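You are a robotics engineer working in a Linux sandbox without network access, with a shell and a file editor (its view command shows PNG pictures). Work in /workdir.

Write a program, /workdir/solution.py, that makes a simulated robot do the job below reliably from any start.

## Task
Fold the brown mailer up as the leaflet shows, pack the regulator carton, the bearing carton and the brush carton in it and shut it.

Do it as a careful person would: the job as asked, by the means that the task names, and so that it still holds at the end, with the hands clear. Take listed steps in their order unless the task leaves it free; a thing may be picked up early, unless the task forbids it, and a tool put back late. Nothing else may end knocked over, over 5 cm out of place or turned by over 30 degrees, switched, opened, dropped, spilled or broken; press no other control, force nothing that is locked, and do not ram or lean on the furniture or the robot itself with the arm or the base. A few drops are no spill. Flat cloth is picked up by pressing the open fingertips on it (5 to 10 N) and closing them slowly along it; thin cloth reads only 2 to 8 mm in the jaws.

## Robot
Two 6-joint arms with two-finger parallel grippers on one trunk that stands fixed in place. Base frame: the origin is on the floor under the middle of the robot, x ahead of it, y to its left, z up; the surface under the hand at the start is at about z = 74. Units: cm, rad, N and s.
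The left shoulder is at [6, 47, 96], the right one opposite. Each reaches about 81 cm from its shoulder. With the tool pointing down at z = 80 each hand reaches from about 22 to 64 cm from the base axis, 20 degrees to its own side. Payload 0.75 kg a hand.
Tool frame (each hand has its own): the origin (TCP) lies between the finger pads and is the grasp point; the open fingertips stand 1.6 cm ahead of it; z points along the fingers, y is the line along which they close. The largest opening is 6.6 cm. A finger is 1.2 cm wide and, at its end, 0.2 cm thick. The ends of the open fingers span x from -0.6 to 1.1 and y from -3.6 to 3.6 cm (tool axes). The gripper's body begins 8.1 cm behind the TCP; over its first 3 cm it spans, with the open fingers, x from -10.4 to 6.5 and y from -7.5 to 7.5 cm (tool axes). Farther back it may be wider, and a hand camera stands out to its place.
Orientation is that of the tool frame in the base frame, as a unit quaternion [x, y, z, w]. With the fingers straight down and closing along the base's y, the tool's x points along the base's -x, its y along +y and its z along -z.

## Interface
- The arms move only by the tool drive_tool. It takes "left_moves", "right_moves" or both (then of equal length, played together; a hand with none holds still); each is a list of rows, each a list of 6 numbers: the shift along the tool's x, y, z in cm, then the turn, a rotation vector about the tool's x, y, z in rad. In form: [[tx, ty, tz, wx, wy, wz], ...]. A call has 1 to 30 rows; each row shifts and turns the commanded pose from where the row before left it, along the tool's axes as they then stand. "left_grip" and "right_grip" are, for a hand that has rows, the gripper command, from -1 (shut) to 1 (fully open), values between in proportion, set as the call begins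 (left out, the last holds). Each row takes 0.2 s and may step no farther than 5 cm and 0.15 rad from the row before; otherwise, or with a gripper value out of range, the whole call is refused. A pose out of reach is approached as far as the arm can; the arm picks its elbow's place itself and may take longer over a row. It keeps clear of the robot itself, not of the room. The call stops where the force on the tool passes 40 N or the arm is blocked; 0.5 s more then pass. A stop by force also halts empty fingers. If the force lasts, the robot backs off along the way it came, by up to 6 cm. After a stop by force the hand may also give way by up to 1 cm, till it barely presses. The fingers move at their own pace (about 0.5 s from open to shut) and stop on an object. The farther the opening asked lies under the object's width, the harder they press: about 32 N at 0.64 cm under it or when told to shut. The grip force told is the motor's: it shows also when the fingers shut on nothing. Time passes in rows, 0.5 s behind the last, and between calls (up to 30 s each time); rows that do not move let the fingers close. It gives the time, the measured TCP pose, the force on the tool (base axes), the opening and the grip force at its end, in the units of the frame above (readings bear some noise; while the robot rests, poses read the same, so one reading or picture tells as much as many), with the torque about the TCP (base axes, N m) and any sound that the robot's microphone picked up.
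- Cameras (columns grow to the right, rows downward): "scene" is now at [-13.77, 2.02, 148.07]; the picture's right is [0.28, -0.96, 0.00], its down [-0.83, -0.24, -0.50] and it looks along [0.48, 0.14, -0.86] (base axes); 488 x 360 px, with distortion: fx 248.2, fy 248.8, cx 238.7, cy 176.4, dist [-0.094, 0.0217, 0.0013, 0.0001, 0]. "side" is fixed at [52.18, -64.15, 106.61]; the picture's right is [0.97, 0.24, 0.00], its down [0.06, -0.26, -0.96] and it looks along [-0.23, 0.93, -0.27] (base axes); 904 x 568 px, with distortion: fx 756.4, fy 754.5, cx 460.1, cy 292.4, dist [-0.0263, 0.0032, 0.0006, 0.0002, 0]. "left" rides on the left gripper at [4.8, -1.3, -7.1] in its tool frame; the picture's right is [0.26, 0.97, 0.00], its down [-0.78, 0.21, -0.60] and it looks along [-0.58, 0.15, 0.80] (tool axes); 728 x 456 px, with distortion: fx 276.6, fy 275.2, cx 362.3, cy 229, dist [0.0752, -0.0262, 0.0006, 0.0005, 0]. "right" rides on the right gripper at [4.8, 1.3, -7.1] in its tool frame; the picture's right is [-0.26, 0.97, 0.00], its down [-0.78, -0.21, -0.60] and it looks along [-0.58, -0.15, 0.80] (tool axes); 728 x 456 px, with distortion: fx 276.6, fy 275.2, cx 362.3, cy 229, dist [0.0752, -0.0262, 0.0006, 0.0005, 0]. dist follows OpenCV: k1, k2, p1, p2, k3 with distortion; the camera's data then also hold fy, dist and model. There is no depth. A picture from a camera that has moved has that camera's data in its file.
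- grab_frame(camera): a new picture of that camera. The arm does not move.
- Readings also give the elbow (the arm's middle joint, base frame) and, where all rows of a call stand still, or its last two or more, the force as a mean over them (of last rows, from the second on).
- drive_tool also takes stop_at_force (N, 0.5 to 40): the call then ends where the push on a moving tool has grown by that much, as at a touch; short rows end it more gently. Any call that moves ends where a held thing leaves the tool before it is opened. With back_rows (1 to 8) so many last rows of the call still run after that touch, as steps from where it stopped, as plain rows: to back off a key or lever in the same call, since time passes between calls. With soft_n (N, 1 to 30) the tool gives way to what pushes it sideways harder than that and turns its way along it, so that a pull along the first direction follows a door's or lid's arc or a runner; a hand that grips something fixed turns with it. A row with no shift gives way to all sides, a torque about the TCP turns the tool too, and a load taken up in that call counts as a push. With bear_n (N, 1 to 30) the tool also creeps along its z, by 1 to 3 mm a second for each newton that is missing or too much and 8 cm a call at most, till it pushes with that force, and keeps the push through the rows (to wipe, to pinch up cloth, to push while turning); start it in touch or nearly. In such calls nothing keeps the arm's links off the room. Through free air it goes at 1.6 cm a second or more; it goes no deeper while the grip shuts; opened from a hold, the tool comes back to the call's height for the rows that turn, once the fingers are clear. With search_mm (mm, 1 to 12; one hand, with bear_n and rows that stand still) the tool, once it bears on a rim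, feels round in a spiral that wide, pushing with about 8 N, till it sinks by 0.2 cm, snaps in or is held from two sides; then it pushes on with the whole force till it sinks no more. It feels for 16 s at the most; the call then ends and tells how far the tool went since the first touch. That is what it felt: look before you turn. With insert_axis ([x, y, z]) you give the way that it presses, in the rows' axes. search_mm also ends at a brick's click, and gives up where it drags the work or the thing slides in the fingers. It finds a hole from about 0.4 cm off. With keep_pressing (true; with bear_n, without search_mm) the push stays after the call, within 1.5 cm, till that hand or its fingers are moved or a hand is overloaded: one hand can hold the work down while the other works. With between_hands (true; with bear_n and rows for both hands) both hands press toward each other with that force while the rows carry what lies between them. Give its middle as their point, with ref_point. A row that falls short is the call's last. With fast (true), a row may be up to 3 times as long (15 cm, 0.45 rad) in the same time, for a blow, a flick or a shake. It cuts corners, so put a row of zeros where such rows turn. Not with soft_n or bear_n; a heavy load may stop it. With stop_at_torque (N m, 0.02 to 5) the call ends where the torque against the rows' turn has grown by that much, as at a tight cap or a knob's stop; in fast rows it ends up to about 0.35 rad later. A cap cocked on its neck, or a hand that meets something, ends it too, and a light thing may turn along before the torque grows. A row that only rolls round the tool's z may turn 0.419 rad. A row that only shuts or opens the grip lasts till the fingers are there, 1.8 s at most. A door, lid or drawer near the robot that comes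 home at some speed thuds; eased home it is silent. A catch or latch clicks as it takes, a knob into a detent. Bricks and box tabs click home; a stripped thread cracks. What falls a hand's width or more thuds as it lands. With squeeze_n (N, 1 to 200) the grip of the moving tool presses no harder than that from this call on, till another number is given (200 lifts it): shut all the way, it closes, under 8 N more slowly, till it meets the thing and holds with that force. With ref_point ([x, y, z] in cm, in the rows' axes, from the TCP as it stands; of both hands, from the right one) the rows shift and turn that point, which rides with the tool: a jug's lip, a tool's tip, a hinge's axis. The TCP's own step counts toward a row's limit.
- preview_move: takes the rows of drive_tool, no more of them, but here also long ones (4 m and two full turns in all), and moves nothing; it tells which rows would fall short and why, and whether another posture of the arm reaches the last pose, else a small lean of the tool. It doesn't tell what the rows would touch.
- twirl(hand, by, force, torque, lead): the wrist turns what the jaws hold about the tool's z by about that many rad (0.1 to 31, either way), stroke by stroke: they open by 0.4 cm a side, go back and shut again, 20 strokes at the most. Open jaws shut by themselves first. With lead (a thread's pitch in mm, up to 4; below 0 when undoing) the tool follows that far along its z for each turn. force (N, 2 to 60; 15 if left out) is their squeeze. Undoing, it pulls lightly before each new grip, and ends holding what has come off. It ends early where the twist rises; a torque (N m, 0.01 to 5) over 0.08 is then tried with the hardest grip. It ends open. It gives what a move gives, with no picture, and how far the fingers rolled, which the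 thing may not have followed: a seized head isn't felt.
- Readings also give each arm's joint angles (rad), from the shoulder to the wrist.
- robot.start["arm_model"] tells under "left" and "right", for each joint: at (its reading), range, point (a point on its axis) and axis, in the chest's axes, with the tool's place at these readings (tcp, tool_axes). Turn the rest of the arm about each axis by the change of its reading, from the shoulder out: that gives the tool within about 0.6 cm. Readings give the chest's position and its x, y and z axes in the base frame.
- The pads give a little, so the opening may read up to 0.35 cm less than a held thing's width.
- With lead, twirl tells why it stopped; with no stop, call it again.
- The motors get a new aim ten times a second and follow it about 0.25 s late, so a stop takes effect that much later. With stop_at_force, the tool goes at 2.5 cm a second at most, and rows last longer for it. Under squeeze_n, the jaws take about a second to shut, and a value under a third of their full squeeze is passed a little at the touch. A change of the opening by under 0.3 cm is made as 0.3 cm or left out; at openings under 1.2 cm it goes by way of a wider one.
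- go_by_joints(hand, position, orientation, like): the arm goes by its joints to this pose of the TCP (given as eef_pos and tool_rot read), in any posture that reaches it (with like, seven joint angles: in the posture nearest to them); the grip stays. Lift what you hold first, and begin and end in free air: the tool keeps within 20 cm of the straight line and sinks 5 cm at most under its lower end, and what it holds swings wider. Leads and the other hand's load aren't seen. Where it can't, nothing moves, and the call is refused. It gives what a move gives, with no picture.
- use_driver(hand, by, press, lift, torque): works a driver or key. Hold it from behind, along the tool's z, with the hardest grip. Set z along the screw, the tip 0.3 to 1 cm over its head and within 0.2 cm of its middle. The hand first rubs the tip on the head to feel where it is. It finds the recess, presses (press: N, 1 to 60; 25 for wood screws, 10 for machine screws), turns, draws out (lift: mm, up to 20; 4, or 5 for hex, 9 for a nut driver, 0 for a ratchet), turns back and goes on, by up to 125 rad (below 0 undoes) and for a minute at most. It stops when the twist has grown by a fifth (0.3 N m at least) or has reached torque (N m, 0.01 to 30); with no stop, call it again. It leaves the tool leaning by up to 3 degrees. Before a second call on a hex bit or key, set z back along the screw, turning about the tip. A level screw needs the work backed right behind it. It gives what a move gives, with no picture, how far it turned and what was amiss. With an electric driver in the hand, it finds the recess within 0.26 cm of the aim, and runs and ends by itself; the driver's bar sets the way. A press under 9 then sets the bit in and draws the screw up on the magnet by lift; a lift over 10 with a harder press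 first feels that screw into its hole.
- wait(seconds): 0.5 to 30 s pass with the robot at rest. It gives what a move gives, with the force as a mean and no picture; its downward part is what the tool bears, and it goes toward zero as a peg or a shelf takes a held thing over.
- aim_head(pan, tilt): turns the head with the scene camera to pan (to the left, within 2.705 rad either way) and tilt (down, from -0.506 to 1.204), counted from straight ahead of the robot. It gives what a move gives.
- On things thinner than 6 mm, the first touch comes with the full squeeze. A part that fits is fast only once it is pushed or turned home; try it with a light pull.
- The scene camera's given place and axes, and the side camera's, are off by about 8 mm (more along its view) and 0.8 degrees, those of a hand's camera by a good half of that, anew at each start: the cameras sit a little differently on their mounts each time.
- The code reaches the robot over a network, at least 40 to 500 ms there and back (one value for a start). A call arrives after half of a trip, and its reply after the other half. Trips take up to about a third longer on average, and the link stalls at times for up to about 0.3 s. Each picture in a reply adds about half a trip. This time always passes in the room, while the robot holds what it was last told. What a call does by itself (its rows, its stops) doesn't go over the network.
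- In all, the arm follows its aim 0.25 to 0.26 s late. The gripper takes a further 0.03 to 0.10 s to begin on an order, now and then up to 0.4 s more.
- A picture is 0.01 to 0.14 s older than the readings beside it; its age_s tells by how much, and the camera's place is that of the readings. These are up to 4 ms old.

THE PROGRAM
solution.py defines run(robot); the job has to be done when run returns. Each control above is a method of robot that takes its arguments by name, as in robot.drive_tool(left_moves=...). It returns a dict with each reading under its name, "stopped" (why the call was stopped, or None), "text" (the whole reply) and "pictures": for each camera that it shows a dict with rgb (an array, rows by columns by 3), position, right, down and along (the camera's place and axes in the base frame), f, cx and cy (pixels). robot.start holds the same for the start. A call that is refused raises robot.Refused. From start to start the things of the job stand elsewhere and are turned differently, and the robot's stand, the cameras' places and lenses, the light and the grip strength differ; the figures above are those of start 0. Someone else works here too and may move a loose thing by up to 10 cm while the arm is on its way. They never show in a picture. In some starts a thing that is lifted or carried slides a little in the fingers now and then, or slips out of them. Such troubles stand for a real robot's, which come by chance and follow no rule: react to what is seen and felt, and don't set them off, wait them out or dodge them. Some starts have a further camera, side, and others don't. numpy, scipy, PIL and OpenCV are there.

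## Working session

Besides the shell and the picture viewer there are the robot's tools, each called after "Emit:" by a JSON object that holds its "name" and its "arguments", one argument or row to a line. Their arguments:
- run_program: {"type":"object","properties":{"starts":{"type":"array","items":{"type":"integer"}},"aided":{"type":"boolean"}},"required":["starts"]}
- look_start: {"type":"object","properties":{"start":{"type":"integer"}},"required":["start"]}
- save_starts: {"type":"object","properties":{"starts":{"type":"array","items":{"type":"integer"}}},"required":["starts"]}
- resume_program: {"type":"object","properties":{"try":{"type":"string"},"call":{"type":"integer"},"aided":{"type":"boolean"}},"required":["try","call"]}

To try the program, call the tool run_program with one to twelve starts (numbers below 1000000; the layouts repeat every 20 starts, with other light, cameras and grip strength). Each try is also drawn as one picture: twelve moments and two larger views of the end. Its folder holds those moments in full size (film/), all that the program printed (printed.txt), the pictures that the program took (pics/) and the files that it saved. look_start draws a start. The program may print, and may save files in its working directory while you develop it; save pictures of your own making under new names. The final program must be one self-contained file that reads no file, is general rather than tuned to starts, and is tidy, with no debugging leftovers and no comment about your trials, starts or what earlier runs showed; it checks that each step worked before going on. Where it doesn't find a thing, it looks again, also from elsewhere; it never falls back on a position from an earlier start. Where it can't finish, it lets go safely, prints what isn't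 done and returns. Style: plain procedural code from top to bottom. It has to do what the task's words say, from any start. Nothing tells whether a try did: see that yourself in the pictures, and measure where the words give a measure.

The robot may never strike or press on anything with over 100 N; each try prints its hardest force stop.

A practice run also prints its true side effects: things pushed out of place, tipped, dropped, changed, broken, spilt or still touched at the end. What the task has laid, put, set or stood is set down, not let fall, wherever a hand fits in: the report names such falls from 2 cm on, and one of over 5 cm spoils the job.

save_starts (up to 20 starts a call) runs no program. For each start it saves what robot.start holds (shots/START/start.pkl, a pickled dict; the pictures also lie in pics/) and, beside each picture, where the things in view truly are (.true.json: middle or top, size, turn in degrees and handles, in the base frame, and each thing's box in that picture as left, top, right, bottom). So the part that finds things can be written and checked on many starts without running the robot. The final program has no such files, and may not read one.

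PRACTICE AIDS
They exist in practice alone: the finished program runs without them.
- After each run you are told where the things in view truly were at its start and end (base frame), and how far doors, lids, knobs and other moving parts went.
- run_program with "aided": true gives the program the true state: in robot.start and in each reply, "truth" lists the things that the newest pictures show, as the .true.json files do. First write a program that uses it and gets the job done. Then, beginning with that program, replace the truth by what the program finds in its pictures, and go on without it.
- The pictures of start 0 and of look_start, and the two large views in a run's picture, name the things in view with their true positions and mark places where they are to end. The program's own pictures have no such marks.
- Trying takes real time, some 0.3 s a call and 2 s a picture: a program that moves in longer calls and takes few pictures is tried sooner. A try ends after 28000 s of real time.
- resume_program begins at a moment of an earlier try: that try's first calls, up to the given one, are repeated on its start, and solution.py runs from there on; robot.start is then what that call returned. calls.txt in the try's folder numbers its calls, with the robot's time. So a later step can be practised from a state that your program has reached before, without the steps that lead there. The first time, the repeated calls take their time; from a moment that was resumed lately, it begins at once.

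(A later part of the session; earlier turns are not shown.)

```bash
cd /workdir && cat steps.py && cat solution.py
```

```text
from mot import *
from geo import *
U_, V_ = V(1, 0, 0), V(0, 1, 0)
BACK, FRONT = V(0, 5.65, 0.15), V(0, -5.65, 0.15)
LIDS = ('back', 'lid', 'wingL', 'tuck', 'wingR', 'backearL', 'backearR')
def goto(robot, h, t, grip=None):
    move(robot, {h: swing(h, t)}, {} if grip is None else {h: grip}, step=4.0, free=True)
def jaws(w): return min(1.0, w / 3.3 - 1)
def hold(robot, h, u, v, R, force=32):
    S['touching'][h] = ('base',)
    move(robot, {h: [at(V(u, v, 3), R), at(V(u, v, 1.2), R)]}, {h: -1}, free=True)
    move(robot, {h: [at(V(u, v, 0.5), R, (0, 0, -8))]}, step=0.4)
    feel(robot, h, -UP * force)
def let_go(robot, h, up=3):
    move(robot, {h: [tip(h), lifted(tip(h), up)]}, free=True); S['touching'][h] = ()
def leaning(out, tilt, mount, aside=0):
    c, s = cs(tilt); z = -(out * s + UP * c); x = np.cross(UP, out); x = -x * np.sign(x @ mount)
    return turn(np.cross(UP, -x), aside) @ np.column_stack([x, np.cross(z, x), z])
def across(R, out): return -R[:, 1] * np.sign(R[:, 1] @ out)
def swung(t, hinge, axis, a):
    M = turn(axis, a); return hinge + M @ (t[0] - hinge), M @ t[1]
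def width(h): return S['r'][h + '_grip_width']
def find_edge(robot, h, edge, out, R, w, force):
    B = rz(S['box'][2]); centre = edge + across(R, out) * w / 2
    move(robot, {h: [at(centre + 0.9 * out + z * UP, R) for z in (3, 1.0)]}, {h: jaws(w)}, free=True); slack = width(h)
    move(robot, {h: [at(centre + 0.9 * out + 0.1 * UP, R, -3 * UP)]}, step=0.45)
    feel(robot, h, -5 * UP)
    p = local(tip(h)[0]); R = B.T @ tip(h)[1]
    move(robot, {h: [at(p - 1.2 * out, R, -4 * UP), at(p - 1.2 * out, R, -5 * UP - 0.7 * force * out)]}, step=0.3)
    got = local(tip(h)[0]); note('  edge', (p - centre) @ out, (got - centre) @ out, 'z', p[2] - centre[2], got[2] - centre[2], 'load', 50 * (width(h) - slack), S['r'][h + '_finger_force'])
    return got, B.T @ tip(h)[1], slack
def pry(robot, h, edge, out, length, R, w, want, upto=36):
    p, R, slack = find_edge(robot, h, edge, out, R, w, 8)
    load = lambda: want if 'fake' in S else 50 * (width(h) - slack)
    force = 7
    way = lambda a: at(p + out * length * (cs(a)[0] - 1) + UP * (length * cs(a)[1] - np.interp(a, (40, 70), (0, 1.2))), R, -force * out * np.interp(a, (20, 36, 70), (1, 0.7, 0.15)))
    for _ in range(5):
        force += min(4, max(0, want + 0.5 - load()))
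        move(robot, {h: [(*way(0)[:2], way(0)[2] - 4 * UP)]}); note('   force', force, 'load', load(), local(tip(h)[0]) - p)
        if load() > want - 0.6: break
    for part in ((3, 6), (9, 12), (16, 20, 25), (30, 36), (44, 52, 60, 68)):
        if part[0] > upto: break
        move(robot, {h: [way(a) for a in part]}, step=0.3); rep(f'{part[-1]} load {load():.1f} {(local(tip(h)[0]) - p).round(2)}', 'wall')
        if part[0] < 20: force += np.clip(want - load(), -2, 2)
    return p, R
def flick(robot, h, edge, out, length, R, w, force):
    p, R, slack = find_edge(robot, h, edge, out, R, w, force)
    way = lambda a: at(p + out * length * (cs(a)[0] - 1) + UP * length * cs(a)[1], R, -force * out * np.interp(a, (20, 36), (1, 0.7)))
    move(robot, {h: [(*way(0)[:2], way(0)[2] - 3 * UP)]})
    for part in ((4, 8, 12), (16, 20, 25), (30, 36)):
        move(robot, {h: [way(a) for a in part]}, step=0.3); rep(f'{part[-1]} load {50 * (width(h) - slack):.0f}')
    move(robot, {h: [tip(h), at(p + out * 0.3 + UP * 2, R), at(p + out + UP * 1.5, R)]}, step=1, free=True); rep('set')
def fold_over(robot, h, edge, out, length, R, w, upto, late=np.eye(3)):
    centre = edge + across(R, out) * w / 2
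    move(robot, {h: [at(centre + 0.9 * out + 0.1 * UP, R, -3 * UP)]}, step=0.45); feel(robot, h, -4 * UP)
    base = edge + UP * (local(tip(h)[0])[2] - centre[2])
    def way(a, away=0):
        c, s = cs(a); f = np.interp(a, (30, 60), (4, 0)) * (away == 0); r = length + away - np.interp(a, (0, 40, 80), (0.4, 0.7, 1.3))
        off = np.interp(a, (40, 90), (0, 0.2)); M = between((base, np.eye(3)), (base, late), np.interp(a, (80, 140), (0, 1)))[1]
        return at(base + out * (r * c + off * s - length) + UP * (r * s - off * c + 0.2 * (1 - c)) + M @ across(R, out) * w / 2, M @ R, -f * out)
    move(robot, {h: [(*way(0)[:2], way(0)[2] - 4 * UP)] + [way(a) for a in (8, 16, 24, 32, 40)]}, step=0.5); rep('40')
    move(robot, {h: [way(a) for a in np.linspace(40, upto, 2 + int((upto - 40) / 9))[1:]]}, step=1.2); rep(upto)
    return way
def lift_back(robot):
    h, g = 'left', 'right'
    edge, out, length = V(-13.72, 19.1, 0), -U_, 6.02
    R = leaning(out, 5, V_, -20); Rg = tool(g, -40, 32, 185)
    goto(robot, h, at(edge + V(0, 0, 9), R)); goto(robot, g, at(V(5, 13, 8), tool(g, 15, 38)))
    hold(robot, g, 5, 14, tool(g, 15, 38))
    look(robot, 'scene'); S['moving'] = LIDS
    flick(robot, h, edge, out, length, R, 4.4, 11)
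    way = fold_over(robot, h, edge, out, length, R, 4.4, 70); snap('b0')
    move(robot, {h: [way(55, 0.01), way(40, 0.5), way(30, 3.5)]}, free=True); rep('set')
    let_go(robot, g, 6); goto(robot, g, at(V(3, -2, 9), Rg)); hold(robot, g, 2, -1, Rg)
    hinge = edge - out * length + 0.15 * UP; axis = np.cross(out, UP)
    flap = lambda a, r: swung((hinge + r * out, leaning(out, 90, V_)), hinge, axis, a)
    move(robot, {h: [at(*flap(40, 8.5)), at(*flap(40, 4.0))]}, {h: jaws(4.4)}, step=1.2); rep('in'); snap('b1')
    move(robot, {h: [at(*flap(40, 4.0))] * 5}, {h: -1}); rep('pinch'); assert 'fake' in S or S['r'][h + '_grip_width'] > 0.02
    grip = lambda a: at(*swung(flap(np.interp(a, (0, 20, 50, 75), (40, 40, 5, -15)), 4.0), BACK, U_, a))
    move(robot, {h: [grip(a) for a in (10, 20, 30, 40, 50)]}, step=1.5); rep('50')
    move(robot, {h: [grip(a) for a in (60, 70, 80, 90, 96)]}, step=2); rep('100'); S['ang'].update(back=96); snap('b2')
    grip = lambda a: at(*swung(flap(np.interp(a, (48, 90), (0, -15)), 4.0), BACK, U_, a))
    move(robot, {h: [grip(a) for a in (90, 80, 70, 60, 48)]}, step=2)
    move(robot, {h: [grip(48)] * 3 + [lifted(grip(48), 0, 6)]}, {h: 0.5}, free=True); rep('free'); S['ang'].update(back=42); S['moving'] = ()
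def carry(robot, h, held, goal):
    start = S['box'].copy(); path = []
    for k in np.linspace(0, 1, 5)[1:]:
        S['box'] = start + (goal - start) * k; path.append(at(held[0] + 0.4 * UP, held[1]))
    move(robot, {h: path + [at(*held)]}, step=1.0); rep('carried')
def fetch(robot, goal):
    h, g = 'left', 'right'
    held = lambda a, u=-5.3: swung((V(u, 25.9, 0.15), leaning(-U_, 90, -V_)), BACK, U_, a)
    grip = lambda a, u=-5.3: at(*held(a, u))
    goto(robot, h, at(V(-22, 4, 20), tool(h, 0, 20, 160)))
    goto(robot, h, grip(42, -12), 1); snap('d0'); S['moving'] = LIDS
    move(robot, {h: [grip(42)]}); move(robot, {h: [grip(42)] * 5}, {h: -1}); rep('pinch'); assert 'fake' in S or S['r'][h + '_grip_width'] > 0.02
    let_go(robot, g, 8)
    R = tool(g, 10, 38)
    goto(robot, g, at(V(17, 0, 11), tool(g, 10, 25, 90))); goto(robot, g, at(V(17, 0, 8), R))
    carry(robot, h, held(42), goal)
    move(robot, {h: [grip(42)] * 3 + [grip(42, -14)]}, {h: 1}, free=True); S['moving'] = ()
    look(robot, 'scene'); true_box()
    hold(robot, g, 14.8, 0, R)
def on_wall(side, a, r, u, off):
    c, s = cs(a)
    return V(u, side * (5.65 + r * c + off * s), 0.15 + r * s - off * c)
def settle(robot, h, t, n=2, most=1.0):
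    for _ in range(n):
        miss = t[0] - tip(h)[0]
        if np.linalg.norm(miss) < 0.25: break
        move(robot, {h: [(aim(h)[0] + miss * min(1, most / np.linalg.norm(miss)), t[1], aim(h)[2])]}, step=0.5)
        rep(f"miss {(tip(h)[0] - t[0]).round(2)} F {S['r'][h + '_contact_force']}", 'front', 'back')
def normal(side, a): return V(0, -side * cs(a)[1], cs(a)[0])
def crease(robot, h, side, goal):
    for force in (14, 22, 28, 31, 31, 31, 31, 31, 31, 31):
        p = local(tip(h)[0]); a = np.degrees(np.arctan2(p[2] - 0.35, side * p[1] - 5.65))
        if a > goal: break
        feel(robot, h, rz(S['box'][2]) @ normal(side, a) * force)
        assert np.linalg.norm(local(tip(h)[0]) - p) < 1.5
        rep(f"{force} {a:.0f} {local(tip(h)[0]).round(1)} F {S['r'][h + '_contact_force']}", 'front', 'back')
def overfold_back(robot, top=156):
    h = 'left'
    way = lambda a, r, tilt, u=-4.5, off=0.6: at(on_wall(1, a, r, u, off), tool(h, np.interp(a, (35, 80), (-3, 10)), tilt, 90), normal(1, a) * np.clip(a - 40, 0, 120) * 0.24 / r)
    goto(robot, h, way(50, 22, 70, -17), -1); goto(robot, h, way(33, 19, 82, -15)); S['moving'] = LIDS
    path = [(50, 19.5, 82), (65, 19.5, 82), (80, 19.5, 82), (95, 19.5, 80), (108, 19, 72), (120, 17, 62), (130, 13, 52), (136, 9.5, 40), (141, 6.8, 30)]
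    move(robot, {h: [way(33, 19, 82)] + [way(*p) for p in path]}, step=2); rep('152'); S['ang'].update(back=152); snap('d1')
    move(robot, {h: [way(147, 6.5, 25, off=0.35)]}, step=0.5); crease(robot, h, 1, 151); look(robot, 'side'); rep('top'); S['ang'].update(back=top); snap('d2')
    move(robot, {h: [tip(h)] + [way(*p) for p in path[:1:-1]] + [way(75, 19.5, 82), way(75, 19.5, 82, -15)]}, step=2, free=True); look(robot, 'side'); rep('free')
    S['ang'].update(back=85); S['moving'] = ()
def fold_front(robot, top=156):
    h = 'left'; R = leaning(-V_, 5, -U_); edge = V(4, -12.55, 0)
    goto(robot, h, at(V(-20, -6, 20), tool(h, 0, 20, 60))); goto(robot, h, at(V(-12, -9, 14), R)); goto(robot, h, at(V(4, -9, 8), R))
    S['moving'] = ('front', 'frontearL', 'frontearR')
    flick(robot, h, edge, -V_, 6.9, R, 6.0, 13)
    way = fold_over(robot, h, edge, -V_, 6.9, R, 6.0, 110); S['ang'].update(front=110); snap('f0')
    move(robot, {h: [way(a) for a in range(100, 49, -10)] + [lifted(way(45), 6)]}, free=True); rep('free'); S['ang'].update(front=52)
    R = leaning(-V_, 12, -U_); way = lambda a, r=6.0, off=0.5: at(on_wall(-1, a, r, 4, off), R, normal(-1, a) * np.clip(a - 50, 0, 120) * 0.27 / r)
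    goto(robot, h, at(V(4, -13, 9), R), -1)
    move(robot, {h: [at(V(4, -13, 3), R), at(V(4, -11.2, 3), R), at(V(4, -9.6, 4.6), R)] + [way(a) for a in range(80, 141, 10)]}, step=1.5); rep('150')
    move(robot, {h: [way(148, off=0.3)]}, step=0.5); crease(robot, h, -1, 146); rep('top'); S['ang'].update(front=top); snap('f1')
    move(robot, {h: [tip(h)] + [way(a) for a in range(140, 69, -10)] + [at(V(4, -10, 10), R)]}, step=1.5, free=True); rep('free'); S['ang'].update(front=85); S['moving'] = ()
def on_ear(h, side, e, r, off, z):
    c, n = cs(e)
    return V(sign(h) * (8.5 + r * c + off * n), side * (5.8 - r * n + off * c), z)
def push_ear(robot, h, side, top=160):
    name = ('back' if side > 0 else 'front') + 'ear' + h[0].upper(); S['moving'] = (name,); wall = name[:-4]
    def way(e, r=4.3, off=0.75):
        f = lambda *y: np.interp(e, (30, 90, 120, 160), y)
        R = tool(h, f(5, -10, -14, -15), 58, 76) if side > 0 else tool(h, f(-20, -10, 0, 8), f(48, 54, 57, 54), f(60, 75, 80, 100))
        z = 3.4 if side > 0 else 2.9
        return at(on_ear(h, side, e, r, off, z) + V_ * side * z * f(0.1, 0.12, 0.25, 0.4), R, -V(sign(h) * cs(e)[1], side * cs(e)[0], 0) * np.interp(e, (0, 155), (0, 2.5)))
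    goto(robot, h, lifted(way(-20 * (side > 0), 12, 1), 5), -1)
    first = -42 if side > 0 else -20
    move(robot, {h: [way(first, 8, 1.5) if side > 0 else way(0, 9, 3.6), way(first, 4.4, 1.5)]}); snap(name + '0')
    for part in ((first, first / 2, 0, 15, 30), (45, 60, 75, 90), (105, 120, 135), (145, top)):
        move(robot, {h: [way(e) for e in part]}, step=1.0); rep(part[-1], wall); S['ang'][name] = part[-1]; snap(name + str(part[-1]))
    move(robot, {h: [way(e) for e in (140, 120, 100, 80)] + [lifted(way(80, 4, 9), 3)]}, step=1.5, free=True); rep('free', wall); S['ang'][name] = 88; S['moving'] = ()
def right_wall(robot, h, side, top=93):
    R = tool(h, 20, 58, 10) if side > 0 else tool(h, -25, 52, 60)
    way = lambda a, u=7.3: at(on_wall(side, a, 5.3, sign(h) * u, 0.6), R); S['moving'] = ('front', 'back')
    goto(robot, h, at(V(sign(h) * 21, 0, 9), tool(h, 0, 52, 60)), -1); goto(robot, h, lifted(way(50, 20), 4))
    move(robot, {h: [way(50, 14), way(50), way(70), way(top)]}, step=1.5); rep('pushed', 'front', 'back')
    move(robot, {h: [way(70), way(55), lifted(way(50, 20), 4)]}, free=True); rep('free', 'front', 'back'); S['moving'] = ()
def home(robot, h, grip=None):
    goto(robot, h, at(V(sign(h) * 22, -3, 14), tool(h, 0, 12, 90)), grip)
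def hold_front(robot, h, u=5.0, force=18):
    s = sign(h); R = leaning(-V_, 0, s * U_, 0); R = turn(V_, s * 17) @ R; p = V(s * u, -5.65, 4.8); S['touching'][h] = ('front',)
    goto(robot, h, at(p + V(s * 2, -1, 9), R), jaws(4))
    move(robot, {h: [at(p + V(0, -0.5, 0), R)]}, free=True)
    move(robot, {h: [at(p, R)] * 5}, {h: -1}); rep(f'held {width(h)}')
    feel(robot, h, -UP * force); rep('pressed')
def raise_side(robot, h):
    s = sign(h); out = s * U_; N = h[0].upper(); S['moving'] = ('outer' + N, 'top' + N, 'inner' + N)
    edge = V(s * 23.18, 0.2, 0); R0 = leaning(out, 5, -V_)
    goto(robot, h, at(edge + 9 * UP, R0))
    pry(robot, h, edge, out, 7.1, R0, 4.4, 6, 68)
    R = leaning(out, 0, -V_)
    held = lambda a: at(V(s * (8.82 + 6.9 * cs(a)[0] + 0.68 * cs(a)[0]), -2.2, 3.6 + 6.9 * cs(a)[1] + 0.68 * cs(45 + a / 2)[1]), R)
    move(robot, {h: [at(V(s * 17.6, -2.2, 7.8), R), at(V(s * 21.0, -2.2, 6.5), R), at(V(s * 21.0, -2.2, 1.8), R), at(V(s * 18.5, -2.2, 2.0), R)]}, {h: 1}, step=1.5, free=True); rep('low', 'wall')
    move(robot, {h: [held(0)]}, step=1); move(robot, {h: [held(0)] * 5}, {h: -1}); rep(f'pinch {width(h)}', 'wall'); assert 'fake' in S or width(h) > 0.05
    move(robot, {h: [held(a) for a in (10, 20, 30, 40, 50, 60)]}, step=1); rep('60', 'wall', 'ear')
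    move(robot, {h: [held(a) for a in (70, 80, 90)]}, step=1); rep('90', 'wall', 'ear'); snap('s0'); look(robot, 'side')
    move(robot, {h: [held(a) for a in (75, 60, 45)]}, step=1)
    move(robot, {h: [held(45)] * 3 + [(held(45)[0] + rz(S['box'][2]) @ V(s * 2, 0, 5), held(45)[1])]}, {h: 1}, free=True); rep('free', 'wall', 'ear')
    S['ang'].update({'outer' + N: 40, 'top' + N: 12, 'inner' + N: 12}); S['moving'] = ()
def roll_side(robot, h):
    s = sign(h); out = s * U_; N = h[0].upper(); parts = ('outer' + N, 'top' + N, 'inner' + N)
    def way(u, z, tilt, w=6.6, f=(0, 0, 0)):
        R = tool(h, 0, tilt, 178)
        return at(V(s * u, -2.4, z) - across(R, out * cs(tilt)[0] - UP * cs(tilt)[1]) * w / 2, R, f)
    say = lambda t: rep(f"{t} w {width(h)} {S['r'][h + '_finger_force']} {local(tip(h)[0]).round(1)}", 'wall', 'ear')
    goto(robot, h, at(V(s * 24, -3, 17), tool(h, 0, 12, 90))); goto(robot, h, way(21, 11, 8), 1); S['moving'] = parts
    move(robot, {h: [way(19, 9.3, 10), way(14, 10.2, 16), way(10, 10.3, 17), way(6.5, 9.9, 17)]}, step=1.2); say('first'); S['ang'].update(zip(parts, (90, 21, 21))); snap('r0')
    move(robot, {h: [way(5.3, 9.5, 17), way(4.3, 8.7, 17), way(3.7, 7.6, 17)]}, step=0.6); say('flat'); S['ang'].update(zip(parts, (90, 45, 45))); snap('r1')
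    for u, z, tilt, w in ((3.6, 5.8, 12, 5.7), (4.2, 3.6, 6, 4.8), (5.0, 2.3, 2, 4.0), (5.8, 1.6, 0, 3.2)):
        move(robot, {h: [way(u, z, tilt, w)] * 2}, {h: jaws(w)}, step=0.7); say(w)
    z = local(tip(h)[0])[2]
    move(robot, {h: [way(7.0, z + 0.2, 0, 2.0), way(7.9, z + 0.5, 0, 1.0), way(7.9, z + 0.7, 0, 1.0)]}, {h: -1}); say('shut')
    move(robot, {h: [way(7.9, z + 0.7, 0, 1.0)] * 2}); say('wait')
    S['ang'].update(zip(parts, (90, 90, 90))); snap('r4')
    move(robot, {h: [way(7.9, z, 0, 1.0, -UP * 15)] * 3}); say('down')
    look(robot, 'side')
    move(robot, {h: [way(7.9, 2.2, 0, 1)] * 3}, {h: jaws(3.5)}); say('opened')
    move(robot, {h: [way(7.9, 12, 0, 1)]}, free=True); rep('free'); S['moving'] = ()
def right_back(robot, h, top=94):
    way = lambda a, u=5.0: at(on_wall(1, a, 20.5, sign(h) * u, 0.6), tool(h, np.interp(a, (50, 80), (-8, 10)), 82, 90), normal(1, a) * np.clip(a - 60, 0, 120) * 0.012)
    goto(robot, h, at(V(sign(h) * 24, 4, 22), tool(h, 0, 45, 90)), -1); goto(robot, h, way(52, 15)); S['moving'] = LIDS
    move(robot, {h: [way(52)] + [way(a) for a in (60, 75, 88, top)]}, step=2); rep('pushed'); S['ang'].update(back=90)
    move(robot, {h: [way(88), way(76), way(70), way(70, 15)]}, step=2, free=True); rep('free', 'wall'); S['ang'].update(back=85); S['moving'] = ()
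    goto(robot, h, at(V(sign(h) * 24, 2, 22), tool(h, 0, 45, 90)))
def seat(robot, h, u=8.5):
    s = sign(h); R = tool(h, 0, 0, 178); N = h[0].upper(); S['moving'] = ('outer' + N, 'top' + N, 'inner' + N)
    move(robot, {h: [at(V(s * u, -2.2, 9), R)] * 3}, {h: -1}, free=True)
    move(robot, {h: [at(V(s * u, -2.2, 7.3), R, -4 * UP)]}, step=0.5); rep(f'on {local(tip(h)[0]).round(2)}', 'wall')
    for f in (10, 20): feel(robot, h, -UP * f); rep(f'{f} {local(tip(h)[0]).round(2)}', 'wall')
    note(list(S['r'].keys()), S['r']['text'][-300:]); let_go(robot, h, 4); rep('seated', 'wall'); S['moving'] = ()
def leave_front(robot, h):
    t = tip(h); move(robot, {h: [t] * 3 + [lifted(t, 0, 6)]}, {h: jaws(3)}, free=True); S['touching'][h] = (); rep('left alone')
import sys; sys.path.insert(0,'/workdir')
from steps import *
def run(robot):
    begin(robot)
    if 'fake' in S:
        S['box']=V(38.5,6.4,np.radians(-90)); S['ang']=dict(front=88,back=88,frontearL=85,frontearR=90,backearL=80,backearR=90,outerR=90,topR=90,innerR=90); home(robot,'right'); home(robot,'left'); hold_front(robot,'left'); goto(robot,'right',at(V(8.5,-2,12),tool('right',0,0,178)))
    else: restore('/workdir/runs/037_start10/mark_s2.pkl'); true_box()
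    seat(robot,'right'); home(robot,'right'); hold_front(robot,'right'); leave_front(robot,'left'); home(robot,'left'); mark('h2')
    raise_side(robot,'left'); mark('s3'); roll_side(robot,'left'); seat(robot,'left'); leave_front(robot,'right'); home(robot,'left'); home(robot,'right'); look(robot,'side'); look(robot,'scene'); rep('end'); mark('box')
```

```bash
cd /workdir && cat dry.py plan.py show.py dev.py && cat runs/038_start10/log.txt && cat runs/037_start10/log.txt
```

```text
import numpy as np, cv2, sys, importlib
from kin import *
from geo import *
import mot
from mot import S
from dev import start, truth
def hexa(a, b, n=0.7):
    # a,b = (x0,x1,y0,y1,z) two end rectangles; surface samples
    out = []
    for t in np.linspace(0, 1, max(2, int(abs(a[4]-b[4])/n)+2)):
        x0, x1, y0, y1, z = np.array(a)*(1-t)+np.array(b)*t
        X, Y = np.meshgrid(np.linspace(x0, x1, max(2, int(abs(x1-x0)/n)+2)), np.linspace(y0, y1, max(2, int(abs(y1-y0)/n)+2)))
        k = np.ones(X.shape, bool)
        if 0 < t < 1: k[1:-1, 1:-1] = False
        out.append(np.c_[X[k], Y[k], np.full(k.sum(), z)])
    return np.vstack(out)
FING = np.vstack([hexa((-.6, .6, 0, .2, 1.6), (-2.6, 3.0, 0.1, 2.5, -3.7), .5), hexa((-2.6, 3.0, .1, 2.5, -3.7), (-2.6, 3.0, .1, 2.5, -8), .8)])
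BODY = np.vstack([hexa((-3.5, 3.5, -7.5, 7.5, -8), (-3.5, 3.5, -7.5, 7.5, -10.5)), hexa((3.5, 6.5, -2.8, 2.8, -8), (3.5, 6.5, -2.8, 2.8, -10)),
    hexa((-12, -4, -2.7, 2.7, -9.3), (-12, -4, -2.7, 2.7, -14)), hexa((-3, 3, -3, 3, -10.5), (-3, 3, -3, 3, -22), 1.2)])
def cloud(p, R, w):
    F = np.vstack([FING+[0, w/2, 0], (FING+[0, w/2, 0])*[1, -1, 1]])
    return F@R.T+p, BODY@R.T+p
def pdist(P, name, ang):
    R, t = fold(name, ang); Q = (P-t)@R; V = np.array(PANELS[name][3], float); A = V; B = np.roll(V, -1, 0); D = B-A
    d = Q[:, None, :2]-A; k = np.clip((d*D).sum(-1)/((D*D).sum(-1)+1e-9), 0, 1)
    e = np.linalg.norm(d-k[..., None]*D, axis=-1).min(1)
    cr = ((A[:, 1] > Q[:, None, 1]) != (B[:, 1] > Q[:, None, 1])) & (d[..., 0] < D[:, 0]*d[..., 1]/np.where(D[:, 1] == 0, 1e-9, D[:, 1]))
    e[cr.sum(1) % 2 == 1] = 0
    return np.hypot(e, Q[:, 2]-0.15).min()-0.15
class Fake:
    class Refused(Exception): pass
    def __init__(s, n):
        s.start = start(n); s.q = {h: joints(s.start, h) for h in SIDE}; s.cmd = {h: pose(s.start, h) for h in SIDE}; s.w = {h: 6.6 for h in SIDE}; s.t = 0; s.shots = []; s.truth = list(truth(n).values()); s.start['truth'] = s.truth
    def reply(s):
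        r = dict(time=s.t, stopped=None, text='', truth=s.truth, pictures={})
        for h in SIDE:
            q = S['aim'][h]-S['off'][h]; p, R = fk(h, q)
            r.update({h+'_eef_pos': p, h+'_tool_rot': Rot.from_matrix(R).as_quat(), h+'_joint angles': np.insert(q, 2, 0), h+'_grip_width': s.w[h], h+'_contact_force': -S['push'][h], h+'_finger_force': 0.0})
        return r
    def drive_tool(s, **a):
        n = max(len(a.get(h+'_moves', [])) for h in SIDE); s.t += 0.2*n+0.7; worst = {}
        for h in SIDE:
            if h+'_grip' in a: s.w[h] = 3.3*(a[h+'_grip']+1)
            for m in a.get(h+'_moves', []):
                if np.linalg.norm(m[:3]) > 5 or np.linalg.norm(m[3:]) > 0.15: print('   !!! ROW TOO LONG', h, m)
        from scipy.spatial import cKDTree
        rows = S['rows']; c = S['box']; B = rz(c[2]); C = np.array([c[0], c[1], 74.])
        for i in range(n):
            cl = {}
            for h in SIDE:
                q = rows[h][i] if h in rows else S['aim'][h]
                cl[h] = cloud(*fk(h, q), s.w[h])
                if h not in rows: continue
                e, w, _, _ = fk(h, q, True); worst[h[0]+':reach'] = min(worst.get(h[0]+':reach', 99), 60.6-np.linalg.norm(w-shoulder(h)))
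                worst[h[0]+':q5'] = min(worst.get(h[0]+':q5', 99), abs(q[4])*5)
                A = np.vstack(cl[h])
                worst[h[0]+':beam'] = min(worst.get(h[0]+':beam', 99), np.hypot(np.maximum(A[:, 0]-17.7, 0), np.maximum(A[:, 2]-83.3, 0)).min())
                worst[h[0]+':table'] = min(worst.get(h[0]+':table', 99), cl[h][1][:, 2].min()-76)
                if i % 2 == 0 or i == n-1:
                  for part, P in zip('fb', cl[h]):
                    P = (P-C)@B
                    for name in PANELS:
                        if name in S['touching'].get(h, ()) and part == 'f' or corners(name, S['ang'])[:, 2].max() < 0.5 or name in S['moving']: continue
                        k = h[0]+part+':'+name; worst[k] = min(worst.get(k, 99), pdist(P, name, S['ang']))
            worst['hands'] = min(worst.get('hands', 99), cKDTree(np.vstack(cl['left'])).query(np.vstack(cl['right']), distance_upper_bound=5)[0].min())
        bad = {k: round(float(v), 1) for k, v in worst.items() if v < 1.0}
        if bad: print('   call', S['calls']+1, S.get('stage'), bad)
        return s.reply()
    def wait(s, seconds): return s.reply()
    def grab_frame(s, camera):
        r = s.reply(); r['pictures'] = {camera: None}; return r
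    def check(s, tag):
        c = S['box']; B = rz(c[2]); C = np.array([c[0], c[1], 74.]); out = {}
        for h in SIDE:
            for part, P in zip('fb', cloud(*fk(h, S['aim'][h]), s.w[h])):
                for name in PANELS:
                    if corners(name, S['ang'])[:, 2].max() > 0.5:
                        d = pdist((P-C)@B, name, S['ang'])
                        if d < 1: out[h[0]+part+':'+name] = round(float(d), 1)
        print('   snap', tag, out)
    def snap(s, tag):
        c = S['box']; B = rz(c[2]); C = np.array([c[0], c[1], 74.]); k = 7; ims = []
        for ax in (np.array([[1, 0, 0], [0, -1, 0]]), np.array([[1, 0, 0], [0, 0, -1]]), np.array([[0, 1, 0], [0, 0, -1]])):
            top = ax[1, 1] != 0; im = np.full((330, 420 if ax[0, 0] else 330, 3), 255, np.uint8)
            px = lambda P: ((P@ax.T)*k+[im.shape[1]/2, 200 if top else 310]).round().astype(np.int32)
            beam = (np.array([[17.7, y, z] for y, z in ((-40, 77), (50, 77), (50, 83.3), (-40, 83.3))])-C)@B
            cv2.polylines(im, [px(beam)], True, (160, 160, 160))
            for h, col in (('left', (255, 120, 0)), ('right', (0, 150, 0))):
                for x, y in px((np.vstack(cloud(*fk(h, S['aim'][h]), s.w[h]))-C)@B): cv2.circle(im, (int(x), int(y)), 0, col)
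            for name in PANELS: cv2.polylines(im, [px(corners(name, S['ang']))], True, (0, 0, 200))
            ims.append(im)
        im = np.hstack(ims); cv2.putText(im, tag, (5, 15), 0, 0.5, (0, 0, 0)); s.shots.append(im)
if __name__ == '__main__':
    r = Fake(int(sys.argv[1])); S['fake'] = r; r.want = sys.argv[2:]
    import solution
    try: solution.run(r)
    except ValueError as e:
        import traceback; print([(f.name, f.lineno) for f in traceback.extract_tb(e.__traceback__)][1:-2], e)
    finally:
        print('time', round(r.t), 'calls', S['calls'])
        if r.shots: cv2.imwrite('tmp/d.png', np.vstack(r.shots))
import numpy as np, itertools
from scipy import ndimage
from kin import *
from geo import *
from mot import tool, V, cs, turn, unit, UP, sign
from dry import FING, BODY
import cv2
G0 = np.array([-42., -34, -1]); H = 0.4; N = (211, 171, 100)
def samples(name, ang):
    P = np.array(PANELS[name][3], np.float32); lo, hi = P.min(0), P.max(0)
    X, Y = np.meshgrid(np.arange(lo[0], hi[0] + .1, .2), np.arange(lo[1], hi[1] + .1, .2)); Q = np.c_[X.ravel(), Y.ravel()]
    from matplotlib_free import inside
    Q = Q[inside(Q, P)]; R, t = fold(name, ang); return np.c_[Q, np.full(len(Q), .15)] @ R.T + t
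def field(ang, names, extra=None):
    from scipy.spatial import cKDTree
    P = [samples(n, ang) for n in names if corners(n, ang)[:, 2].max() > 0.6] + ([extra] if extra is not None else [])
    if not P: return lambda Q: np.full(Q.shape[:-1], 9.)
    P = np.vstack(P); lo = P.min(0) - 3; n = ((P.max(0) + 3 - lo) / 0.3).astype(int) + 1
    g = np.ones(n, bool); g[tuple(((P - lo) / 0.3).round().astype(int).T)] = False
    D = (ndimage.distance_transform_edt(g) * 0.3 - 0.15).astype(np.float32); lo = lo.astype(np.float32)
    def f(Q):
        I = np.clip(((Q - lo) / np.float32(0.3) + np.float32(.5)).astype(np.int32), 0, (n - 1).astype(np.int32)); return D[I[..., 0], I[..., 1], I[..., 2]]
    return f
def ikv(h, p, R):
    s = -SIDE[h]; d = p - R[:, :, 2] * HAND - shoulder(h)
    az = np.arctan2(d[:, 1], d[:, 0]); r = np.hypot(d[:, 0], d[:, 1]); L = np.hypot(r, d[:, 2])
    up = np.arctan2(r, d[:, 2]) - np.arccos(np.clip((UPPER**2 + L*L - FORE**2) / (2*UPPER*L), -1, 1))
    fo = np.arctan2(r - UPPER*np.sin(up), d[:, 2] - UPPER*np.cos(up))
    M = Rot.from_euler('ZY', np.c_[az, fo]).as_matrix().transpose(0, 2, 1) @ R
    b = np.arccos(np.clip(M[:, 2, 2], -1, 1)); a = np.arctan2(M[:, 1, 2], M[:, 0, 2]); c = np.arctan2(M[:, 2, 1], -M[:, 2, 0])
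    q = np.c_[s*az, up - BEND, fo - up + BEND, s*a, b, s*c]
    m = np.minimum(np.minimum(q - Q_LOW, Q_HIGH - q).min(1) * 8, (60.6 - L) / 1.5)
    return q, np.minimum(m, (b - 0.15) * 8)
def grid(yaws=range(-180, 180, 15), tilts=range(0, 91, 8), rolls=range(-180, 180, 15)):
    return [(y, t, r) for t in tilts for y in (yaws if t else [0]) for r in rolls]
def cloud(w):
    F = FING[::2]; return np.vstack([F + [0, w/2, 0], (F + [0, w/2, 0]) * [1, -1, 1]]) - [0, 0, 1.6], BODY[::2] - [0, 0, 1.6]
def hand_points(p, R, w=0): return np.vstack(cloud(w)) @ R.T + p
def score(way, O, hands=('left', 'right'), boxes=((38.5, 1, -90), (38.5, 7, -90)), other=None):
    """way: list of dict(p, ang, w, work, finger(0,+-1)), for the RIGHT side if both hands; returns dict of tables"""
    h0 = 'right' if 'right' in hands else 'left'
    R = np.array([tool(h0, *o) for o in O]); out = {k: [] for k in ('body', 'finger', 'flank', 'table', 'beam', 'ik')}; Qs = []
    for wp in way:
        w = wp.get('w', 0); F, B = [c.astype(np.float32) for c in cloud(w)]; work = wp.get('work', ())
        p = wp['p'](R) if callable(wp['p']) else np.tile(wp['p'], (len(R), 1))
        X = lambda C: (np.einsum('nij,kj->nki', R.astype(np.float32), C, optimize=True) + p[:, None].astype(np.float32))
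        f0 = field(wp['ang'], [n for n in PANELS if n not in work], other); f1 = field(wp['ang'], work)
        XB, XF = X(B), X(F); far = F[:, 2] < -wp.get('free', 3)
        out['body'].append(np.minimum(f0(XB).min(1), f1(XB).min(1))); out['finger'].append(f0(XF).min(1) + 0.3); out['flank'].append(np.minimum(f1(XF[:, far]).min(1) + 1.0, 9 if 'n' not in wp else 2 + 10 * (-R[:, :, 2] @ wp['n'] - wp.get('least', 0))))
        out['table'].append(np.minimum(XB[..., 2].min(1) - 0.5, XF[:, F[:, 2] < -3, 2].min(1) + 0.7))
        beam, ikm, qs = [], [], []
        for b in boxes:
            Bm = rz(np.radians(b[2])); x = b[0] + XB @ Bm[0].astype(np.float32)
            beam.append(np.hypot(np.maximum(x - 17.7, 0), np.maximum(XB[..., 2] - 9.3, 0)).min(1) - 1)
            for h in hands:
                Rh, ph = (R, p) if h == h0 else (R * np.array([-1, 1, 1])[:, None] * [1, -1, 1], p * [-1, 1, 1])
                Rw = Bm @ Rh; q, m = ikv(h, ph @ Bm.T + [b[0], b[1], 74] - 1.6 * Rw[:, :, 2], Rw); ikm.append(m); qs.append(q)
        out['beam'].append(np.min(beam, 0)); out['ik'].append(np.min(ikm, 0)); Qs.append(np.concatenate(qs, 1))
    return {k: np.array(v) for k, v in out.items()}, np.array(Qs)
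def best(way, O, n=6, **k):
    T, Q = score(way, O, **k); tot = np.min([v for v in T.values()], 0); jump = np.abs(np.diff(Q, axis=0)).max((0, 2)) if len(way) > 1 else np.zeros(len(O))
    s = tot.min(0) + 0.1 * np.mean([np.minimum(v.min(0), 3) for v in T.values()], 0) - 9 * (jump > 2.5)
    for i in np.argsort(-s)[:n]: print(O[i], ' '.join(f'{k} {v[:, i].min():.1f}@{v[:, i].argmin()}' for k, v in T.items()))
    return T, Q, tot
def route(O, T, Q, tot, maxdq=0.6, cap=1.5):
    cost = np.maximum(cap - tot, 0) ** 2 * 4; keepi = [np.argsort(c)[:900] for c in cost]; acc = cost[0][keepi[0]]; back = []
    for k in range(1, len(tot)):
        d = np.abs(Q[k][keepi[k]][:, None, :] - Q[k-1][keepi[k-1]][None]).max(2); c = acc[None] + d ** 2 + 99 * (d > maxdq)
        back.append(c.argmin(1)); acc = c.min(1) + cost[k][keepi[k]]
    j = [acc.argmin()]
    for b in back[::-1]: j.append(b[j[-1]])
    for k, i in enumerate(j[::-1]):
        i = keepi[k][i]; print(k, O[i], ' '.join(f'{n} {v[k, i]:.1f}' for n, v in T.items()))
import sys,glob,os,cv2
from tools_mont import mont
# usage: show.py [run-glob] cam cols scale [x0 y0 x1 y1] ; newest run by default
a=sys.argv[1:]
d=sorted(glob.glob('runs/'+(a[0] if a[0]!='-' else '')+'*'))[-1]
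fs=[f for f in sorted(glob.glob(d+'/pics/*.png')) if any(f.endswith('_'+c+'.png') for c in a[1].split(',')) and not os.path.basename(f).startswith('000')]
sel=os.environ.get('SEL')
if sel: fs=eval('fs['+sel+']') if ':' in sel else [f for f in fs if int(os.path.basename(f).split('_')[0]) in eval('['+sel+']')]
ims=[cv2.imread(f) for f in fs]
if len(a)>4: x0,y0,x1,y1=map(int,a[4:8]); ims=[i[y0:y1,x0:x1] for i in ims]
mont(ims,int(a[2]),'tmp/a.png',scale=float(a[3]),labels=[os.path.basename(f)[:-4] for f in fs]); print(d,len(fs))
import json,glob,pickle,numpy as np,cv2
from tools_mont import mont
def project(cam,P):
    P=np.asarray(P,float)-np.asarray(cam['position'])
    x=P@np.asarray(cam['right']); y=P@np.asarray(cam['down']); z=P@np.asarray(cam['along'])
    z=np.where(z>1e-3,z,np.nan)
    x=x/z;y=y/z;r2=x*x+y*y
    k1,k2,p1,p2,k3=cam['dist']
    r2=np.where(r2<2.9,r2,np.nan)
    g=1+k1*r2+k2*r2*r2+k3*r2**3
    xd=x*g+2*p1*x*y+p2*(r2+2*x*x); yd=y*g+p1*(r2+2*y*y)+2*p2*x*y
    return np.stack([cam['f']*xd+cam['cx'],cam['fy']*yd+cam['cy']],-1)
def loadcam(png):
    c=json.load(open(png[:-4]+'.json')); c['rgb']=cv2.imread(png)[:,:,::-1].copy(); return c
def truth(s):
    T={}
    for f in glob.glob(f'shots/{s}/pics/*.true.json'):
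        for t in json.load(open(f))['things']: T[t['name']]=t
    return T
def start(s): return pickle.load(open(f'shots/{s}/start.pkl','rb'))
def warp(cam,G):
    uv=np.nan_to_num(project(cam,G),nan=-10).astype(np.float32)
    return cv2.remap(cam['rgb'],uv[...,0],uv[...,1],cv2.INTER_LINEAR)
167 r aim [ 8.5 -2.2  7.3] err [ 0.2   0.06 -0.36] F [-2.  0.  5.] w 0.0 heard: click, click
    167 on [ 8.7  -2.14  6.94] [38.4, 7.0, 74.1] -92.0 0 fw=88.9 bw=86.3 row=89.7 low=0.5 rwt=81.2 riw=98.1
    168 10 [ 8.69 -2.14  6.92] [38.4, 7.0, 74.1] -92.0 0 fw=88.9 bw=87.9 row=89.8 low=0.5 rwt=81.2 riw=98.1
    169 20 [ 8.64 -2.14  6.88] [38.4, 7.0, 74.1] -92.0 0 fw=88.9 bw=88.0 row=90.4 low=0.5 rwt=81.2 riw=98.1
['stopped', 'text', 'time', 'left_eef_pos', 'left_tool_rot', 'left_contact_force', 'left_moment', 'left_grip_width', 'left_finger_force', 'left_joint angles', 'left_elbow', 'right_eef_pos', 'right_tool_rot', 'right_contact_force', 'right_moment', 'right_grip_width', 'right_finger_force', 'right_joint angles', 'right_elbow', "right joints allow a turn about the tool's z of", 'chest position', 'chest axes', 'head pan, tilt', 'truth'] es: [1.014, 0.822, 0.0, 1.068, -0.038, 1.225, -2.089]
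right_elbow: [19.81, -24.89, 112.0]
right joints allow a turn about the tool's z of: [5.061, -0.873]
chest position: [-0.02, 0.0, 95.99]
chest axes: [[1.0, 0.0, 0.0003], [0.0, 1.0, 0.0001], [-0.0003, -0.0001, 1.0]]
head pan, tilt: [-0.164, 0.752]
    170 seated [38.4, 7.0, 74.2] -92.0 0 fw=89.0 bw=88.0 row=89.6 low=0.5 rwt=81.3 riw=98.1
    175 held 0.24 [38.3, 6.9, 74.2] -92.0 0 fw=89.1 bw=88.1 row=89.6 low=0.5 rfe=89.5 rbe=89.5 lfe=87.6 lbe=80.6 rwt=81.3 llw=5.6 l=1.1 tf=0.5 rlw=-0.8 riw=98.0
    176 pressed [38.3, 6.9, 74.2] -92.0 0 fw=89.1 bw=88.1 row=89.6 low=0.5 rfe=89.5 rbe=89.5 lfe=87.6 lbe=80.6 rwt=81.3 llw=5.6 l=1.1 tf=0.5 rlw=-0.8 riw=98.0
    177 left alone [38.3, 6.9, 74.2] -92.0 0 fw=89.1 bw=88.2 row=89.6 low=0.5 rfe=89.5 rbe=89.5 lfe=87.6 lbe=80.6 rwt=81.3 llw=5.6 l=1.0 tf=0.5 rlw=-0.8 riw=98.0
MARK h2 179 t 387.7
  edge 1.07 -0.23 z -0.01 0.04 load 4.0 2.2
   force 9.5 load 10.0 [0.11 0.03 0.05]
    186 6 load 9.5 [0.11 0.05 0.66] [38.3, 6.9, 74.2] -92.0 0 fw=89.3 bw=88.2 row=89.6 low=2.5 rwt=81.3 riw=98.0
    187 12 load 6.0 [0.14 0.09 1.45] [38.3, 6.9, 74.2] -92.0 0 fw=89.3 bw=88.2 row=89.6 low=3.0 rwt=81.3 lwt=2.9 liw=2.7 riw=98.0
    188 25 load 6.0 [0.62 0.09 2.91] [38.3, 6.9, 74.1] -92.0 0 fw=89.3 bw=88.2 row=89.6 low=0.5 rwt=81.3 lwt=11.7 liw=11.6 riw=98.0
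    189 36 load 5.0 [1.27 0.08 4.13] [38.3, 6.9, 74.1] -92.0 0 fw=89.4 bw=88.2 row=89.6 rwt=81.3 lwt=19.7 liw=15.5 riw=98.0
    190 68 load 1.5 [4.3  0.21 5.57] [38.3, 6.9, 74.1] -92.0 0 fw=89.4 bw=88.2 row=89.6 low=4.6 rwt=81.3 lwt=21.8 liw=40.5 riw=98.0
    191 low [38.3, 6.9, 74.1] -92.0 0 fw=89.4 bw=88.3 row=89.6 rwt=81.3 lwt=7.5 liw=17.5 riw=98.0
    193 pinch 0.2 [38.3, 6.9, 74.2] -92.0 0 fw=89.5 bw=88.3 row=89.6 low=7.4 rwt=81.3 lwt=25.0 liw=56.7 riw=98.0
    194 60 [38.1, 7.0, 74.2] -91.0 0 fw=89.9 bw=88.3 row=89.6 low=61.5 rfe=89.5 rbe=89.5 lfe=87.5 lbe=86.4 rwt=81.3 lwt=7.8 liw=20.0 riw=98.0
    195 90 [38.2, 7.0, 74.3] -92.0 1 fw=90.0 bw=88.3 row=89.6 low=86.3 rfe=89.5 rbe=89.5 lfe=89.3 lbe=89.1 rwt=81.3 lwt=3.3 liw=1.2 riw=98.0
    198 free [38.2, 7.0, 74.2] -91.0 1 fw=90.0 bw=88.1 row=89.6 low=48.9 rfe=89.5 rbe=89.5 lfe=87.7 lbe=84.8 rwt=81.3 lwt=10.4 liw=20.0 riw=98.0
MARK s3 198 t 424.6
    201 first w 6.57 0.0 [-9.9 -2.2  9.2] [38.2, 7.0, 74.2] -91.0 0 fw=89.8 bw=88.1 row=89.6 low=89.9 rfe=89.5 rbe=89.5 lfe=89.5 lbe=89.5 rwt=81.3 lwt=14.9 liw=28.9 riw=98.0
    202 flat w 6.57 0.0 [-7.  -1.8  6.9] [38.2, 7.0, 74.1] -91.0 0 fw=89.8 bw=88.1 row=89.6 low=90.4 rfe=89.5 rbe=89.5 lfe=90.0 lbe=90.0 rwt=81.3 lwt=37.8 liw=52.3 riw=98.0
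    203 5.7 w 5.67 0.0 [-6.5 -2.   5.5] [38.2, 7.0, 74.2] -91.0 0 fw=89.8 bw=88.1 row=89.6 low=90.3 rfe=89.5 rbe=89.5 lfe=89.8 lbe=89.9 rwt=81.3 lwt=46.8 liw=63.2 riw=98.0
    204 4.8 w 4.79 0.5 [-6.6 -2.   3.7] [38.2, 7.0, 74.1] -91.0 0 fw=89.7 bw=88.1 row=89.6 low=90.2 rfe=89.5 rbe=89.5 lfe=89.8 lbe=89.8 rwt=81.3 lwt=62.9 liw=70.6 riw=98.0
    205 4.0 w 4.04 0.7 [-7.  -1.9  2.5] [38.2, 7.0, 74.1] -91.0 0 fw=89.7 bw=88.1 row=89.6 low=87.7 rfe=89.5 rbe=89.5 lfe=89.3 lbe=89.3 rwt=81.3 lwt=71.1 liw=77.3 riw=98.0
    206 3.2 w 3.08 1.1 [-7.5 -1.9  1.9] [38.2, 7.0, 74.1] -91.0 0 fw=89.7 bw=88.2 row=89.6 low=88.6 rfe=89.5 rbe=89.5 lfe=89.4 lbe=89.4 rwt=81.3 lwt=75.6 liw=84.1 riw=98.0
    207 shut w 0.82 24.5 [-8.6 -2.6  1.9] [37.9, 7.2, 74.2] -89.0 0 fw=89.8 bw=88.2 row=89.6 low=90.0 rfe=89.5 rbe=89.5 lfe=89.6 lbe=89.6 rwt=81.3 lwt=69.3 liw=110.7 riw=98.0
    208 wait w 0.82 23.9 [-8.6 -2.6  1.9] [37.9, 7.2, 74.2] -89.0 0 fw=89.8 bw=88.2 row=89.6 low=90.0 rfe=89.5 rbe=89.5 lfe=89.6 lbe=89.6 rwt=81.3 lwt=69.3 liw=110.8 riw=98.0
    209 down w 0.82 23.8 [-8.6 -2.5  1.8] [37.9, 7.2, 74.1] -89.0 0 fw=89.7 bw=88.2 row=89.6 low=90.3 rfe=89.5 rbe=89.5 lfe=89.8 lbe=89.8 rwt=81.3 lwt=69.5 liw=110.6 riw=98.0
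    211 opened w 3.55 0.3 [-8.9 -2.6  1.5] [37.9, 7.2, 74.1] -89.0 0 fw=89.8 bw=88.2 row=89.6 low=89.4 rfe=89.5 rbe=89.5 lfe=89.5 lbe=89.5 rwt=81.3 lwt=66.2 liw=104.3 riw=98.0
    212 free [37.9, 7.2, 74.2] -90.0 0 fw=89.8 bw=88.2 row=89.6 low=50.8 rfe=89.5 rbe=89.5 lfe=87.8 lbe=85.2 rwt=81.3 llw=5.6 l=0.9 tf=0.5 lwt=38.9 liw=61.9 rlw=-0.8 riw=98.0
    214 on [-8.64 -2.32  7.28] [37.9, 7.2, 74.1] -90.0 0 fw=89.8 bw=88.2 row=89.6 low=47.1 rwt=81.4 lwt=45.9 liw=74.3 riw=98.0
    215 10 [-8.64 -2.32  7.27] [37.9, 7.2, 74.1] -90.0 0 fw=89.8 bw=88.2 row=89.6 low=47.1 rwt=81.4 lwt=45.9 liw=74.3 riw=98.0
    216 20 [-8.64 -2.32  7.25] [37.9, 7.2, 74.1] -90.0 0 fw=89.7 bw=88.2 row=89.6 low=47.0 rwt=81.4 lwt=45.9 liw=74.3 riw=98.0
['stopped', 'text', 'time', 'left_eef_pos', 'left_tool_rot', 'left_contact_force', 'left_moment', 'left_grip_width', 'left_finger_force', 'left_joint angles', 'left_elbow', 'right_eef_pos', 'right_tool_rot', 'right_contact_force', 'right_moment', 'right_grip_width', 'right_finger_force', 'right_joint angles', 'right_elbow', "left joints allow a turn about the tool's z of", 'chest position', 'chest axes', 'head pan, tilt', 'truth'] joint angles: [1.052, 0.717, 0.0, 1.381, 0.164, 0.752, 2.487]
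right_elbow: [18.0, -26.03, 114.7]
left joints allow a turn about the tool's z of: [0.698, -5.236]
chest position: [-0.02, 0.01, 95.99]
chest axes: [[1.0, 0.0, 0.0003], [0.0, 1.0, 0.0], [-0.0003, 0.0, 1.0]]
head pan, tilt: [-0.164, 0.752]
    217 seated [37.9, 7.2, 74.1] -90.0 0 fw=89.7 bw=88.2 row=89.6 low=47.2 rwt=81.4 lwt=38.9 liw=61.9 riw=98.0
    218 left alone [37.9, 7.1, 74.1] -89.0 0 fw=89.7 bw=88.2 row=89.6 low=47.0 rfe=89.5 rbe=89.5 lfe=87.7 lbe=84.6 rwt=81.5 llw=5.6 l=0.9 tf=0.5 lwt=38.7 liw=61.7 rlw=-0.8 riw=97.9
    223 end [37.9, 7.1, 74.1] -89.0 0 fw=89.7 bw=88.3 row=89.6 low=47.0 rfe=89.5 rbe=89.5 lfe=87.7 lbe=84.6 rwt=81.5 llw=5.6 l=0.9 tf=0.4 lwt=38.7 liw=61.7 rlw=-0.8 riw=97.9
MARK box 223 t 473.0
    153 first w 6.58 0.1 [ 9.9 -2.   9. ] [38.5, 7.1, 74.2] -91.0 0 fw=88.7 bw=86.4 row=84.1 low=0.6 rfe=89.0 rbe=88.7 lfe=87.6 lbe=80.6 rwt=42.5 riw=7.8
    154 flat w 6.57 0.0 [ 7.  -1.8  6.8] [38.5, 7.1, 74.2] -91.0 0 fw=88.7 bw=86.4 row=90.4 low=0.6 rfe=90.0 rbe=90.0 lfe=87.6 lbe=80.6 rwt=66.6 riw=14.1
    155 5.7 w 5.67 0.2 [ 6.6 -1.8  5.4] [38.5, 7.1, 74.2] -91.0 0 fw=88.7 bw=86.4 row=90.3 low=0.6 rfe=89.9 rbe=89.9 lfe=87.6 lbe=80.6 rwt=87.7 riw=14.6
    156 4.8 w 4.79 0.3 [ 6.5 -1.9  3.7] [38.5, 7.1, 74.2] -91.0 0 fw=88.7 bw=86.4 row=90.3 low=0.6 rfe=89.9 rbe=89.9 lfe=87.6 lbe=80.6 rwt=99.4 riw=25.7
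    157 4.0 w 4.08 0.6 [ 6.9 -1.8  2.6] [38.5, 7.1, 74.2] -91.0 0 fw=88.7 bw=86.4 row=90.3 low=0.6 rfe=89.9 rbe=89.9 lfe=87.6 lbe=80.6 rwt=99.2 riw=43.2
    158 3.2 w 3.21 1.0 [ 7.3 -1.7  1.9] [38.5, 7.1, 74.1] -91.0 0 fw=88.7 bw=86.4 row=90.3 low=0.5 rfe=89.9 rbe=89.9 lfe=87.6 lbe=80.6 rwt=99.2 riw=55.1
    159 shut w 0.82 25.7 [ 8.5 -2.1  2.3] [38.4, 7.0, 74.2] -92.0 0 fw=89.0 bw=86.3 row=90.0 low=0.5 rfe=89.6 rbe=89.6 lfe=87.6 lbe=80.6 rwt=70.0 riw=110.1
    160 wait w 0.82 26.5 [ 8.5 -2.1  2.3] [38.4, 7.0, 74.2] -92.0 0 fw=89.0 bw=86.3 row=90.0 low=0.5 rfe=89.6 rbe=89.6 lfe=87.6 lbe=80.6 rwt=70.0 riw=110.1
    161 down w 0.84 25.7 [ 8.5 -2.   2.2] [38.4, 7.0, 74.1] -92.0 0 fw=88.9 bw=86.3 row=90.3 low=0.5 rfe=89.8 rbe=89.9 lfe=87.6 lbe=80.6 rwt=75.9 riw=104.3
    163 opened w 3.54 0.0 [ 9.1 -2.3  1.2] [38.4, 7.0, 74.2] -92.0 0 fw=89.0 bw=86.3 row=89.7 low=0.5 rfe=89.5 rbe=89.5 lfe=87.6 lbe=80.6 rwt=78.2 riw=101.1
    164 free [38.4, 7.0, 74.2] -92.0 0 fw=89.0 bw=86.3 row=89.7 low=0.5 rfe=89.5 rbe=89.5 lfe=87.6 lbe=80.6 rwt=78.5 llw=5.6 l=1.2 tf=0.5 rlw=-0.8 riw=100.8
MARK s2 165 t 356.4
```

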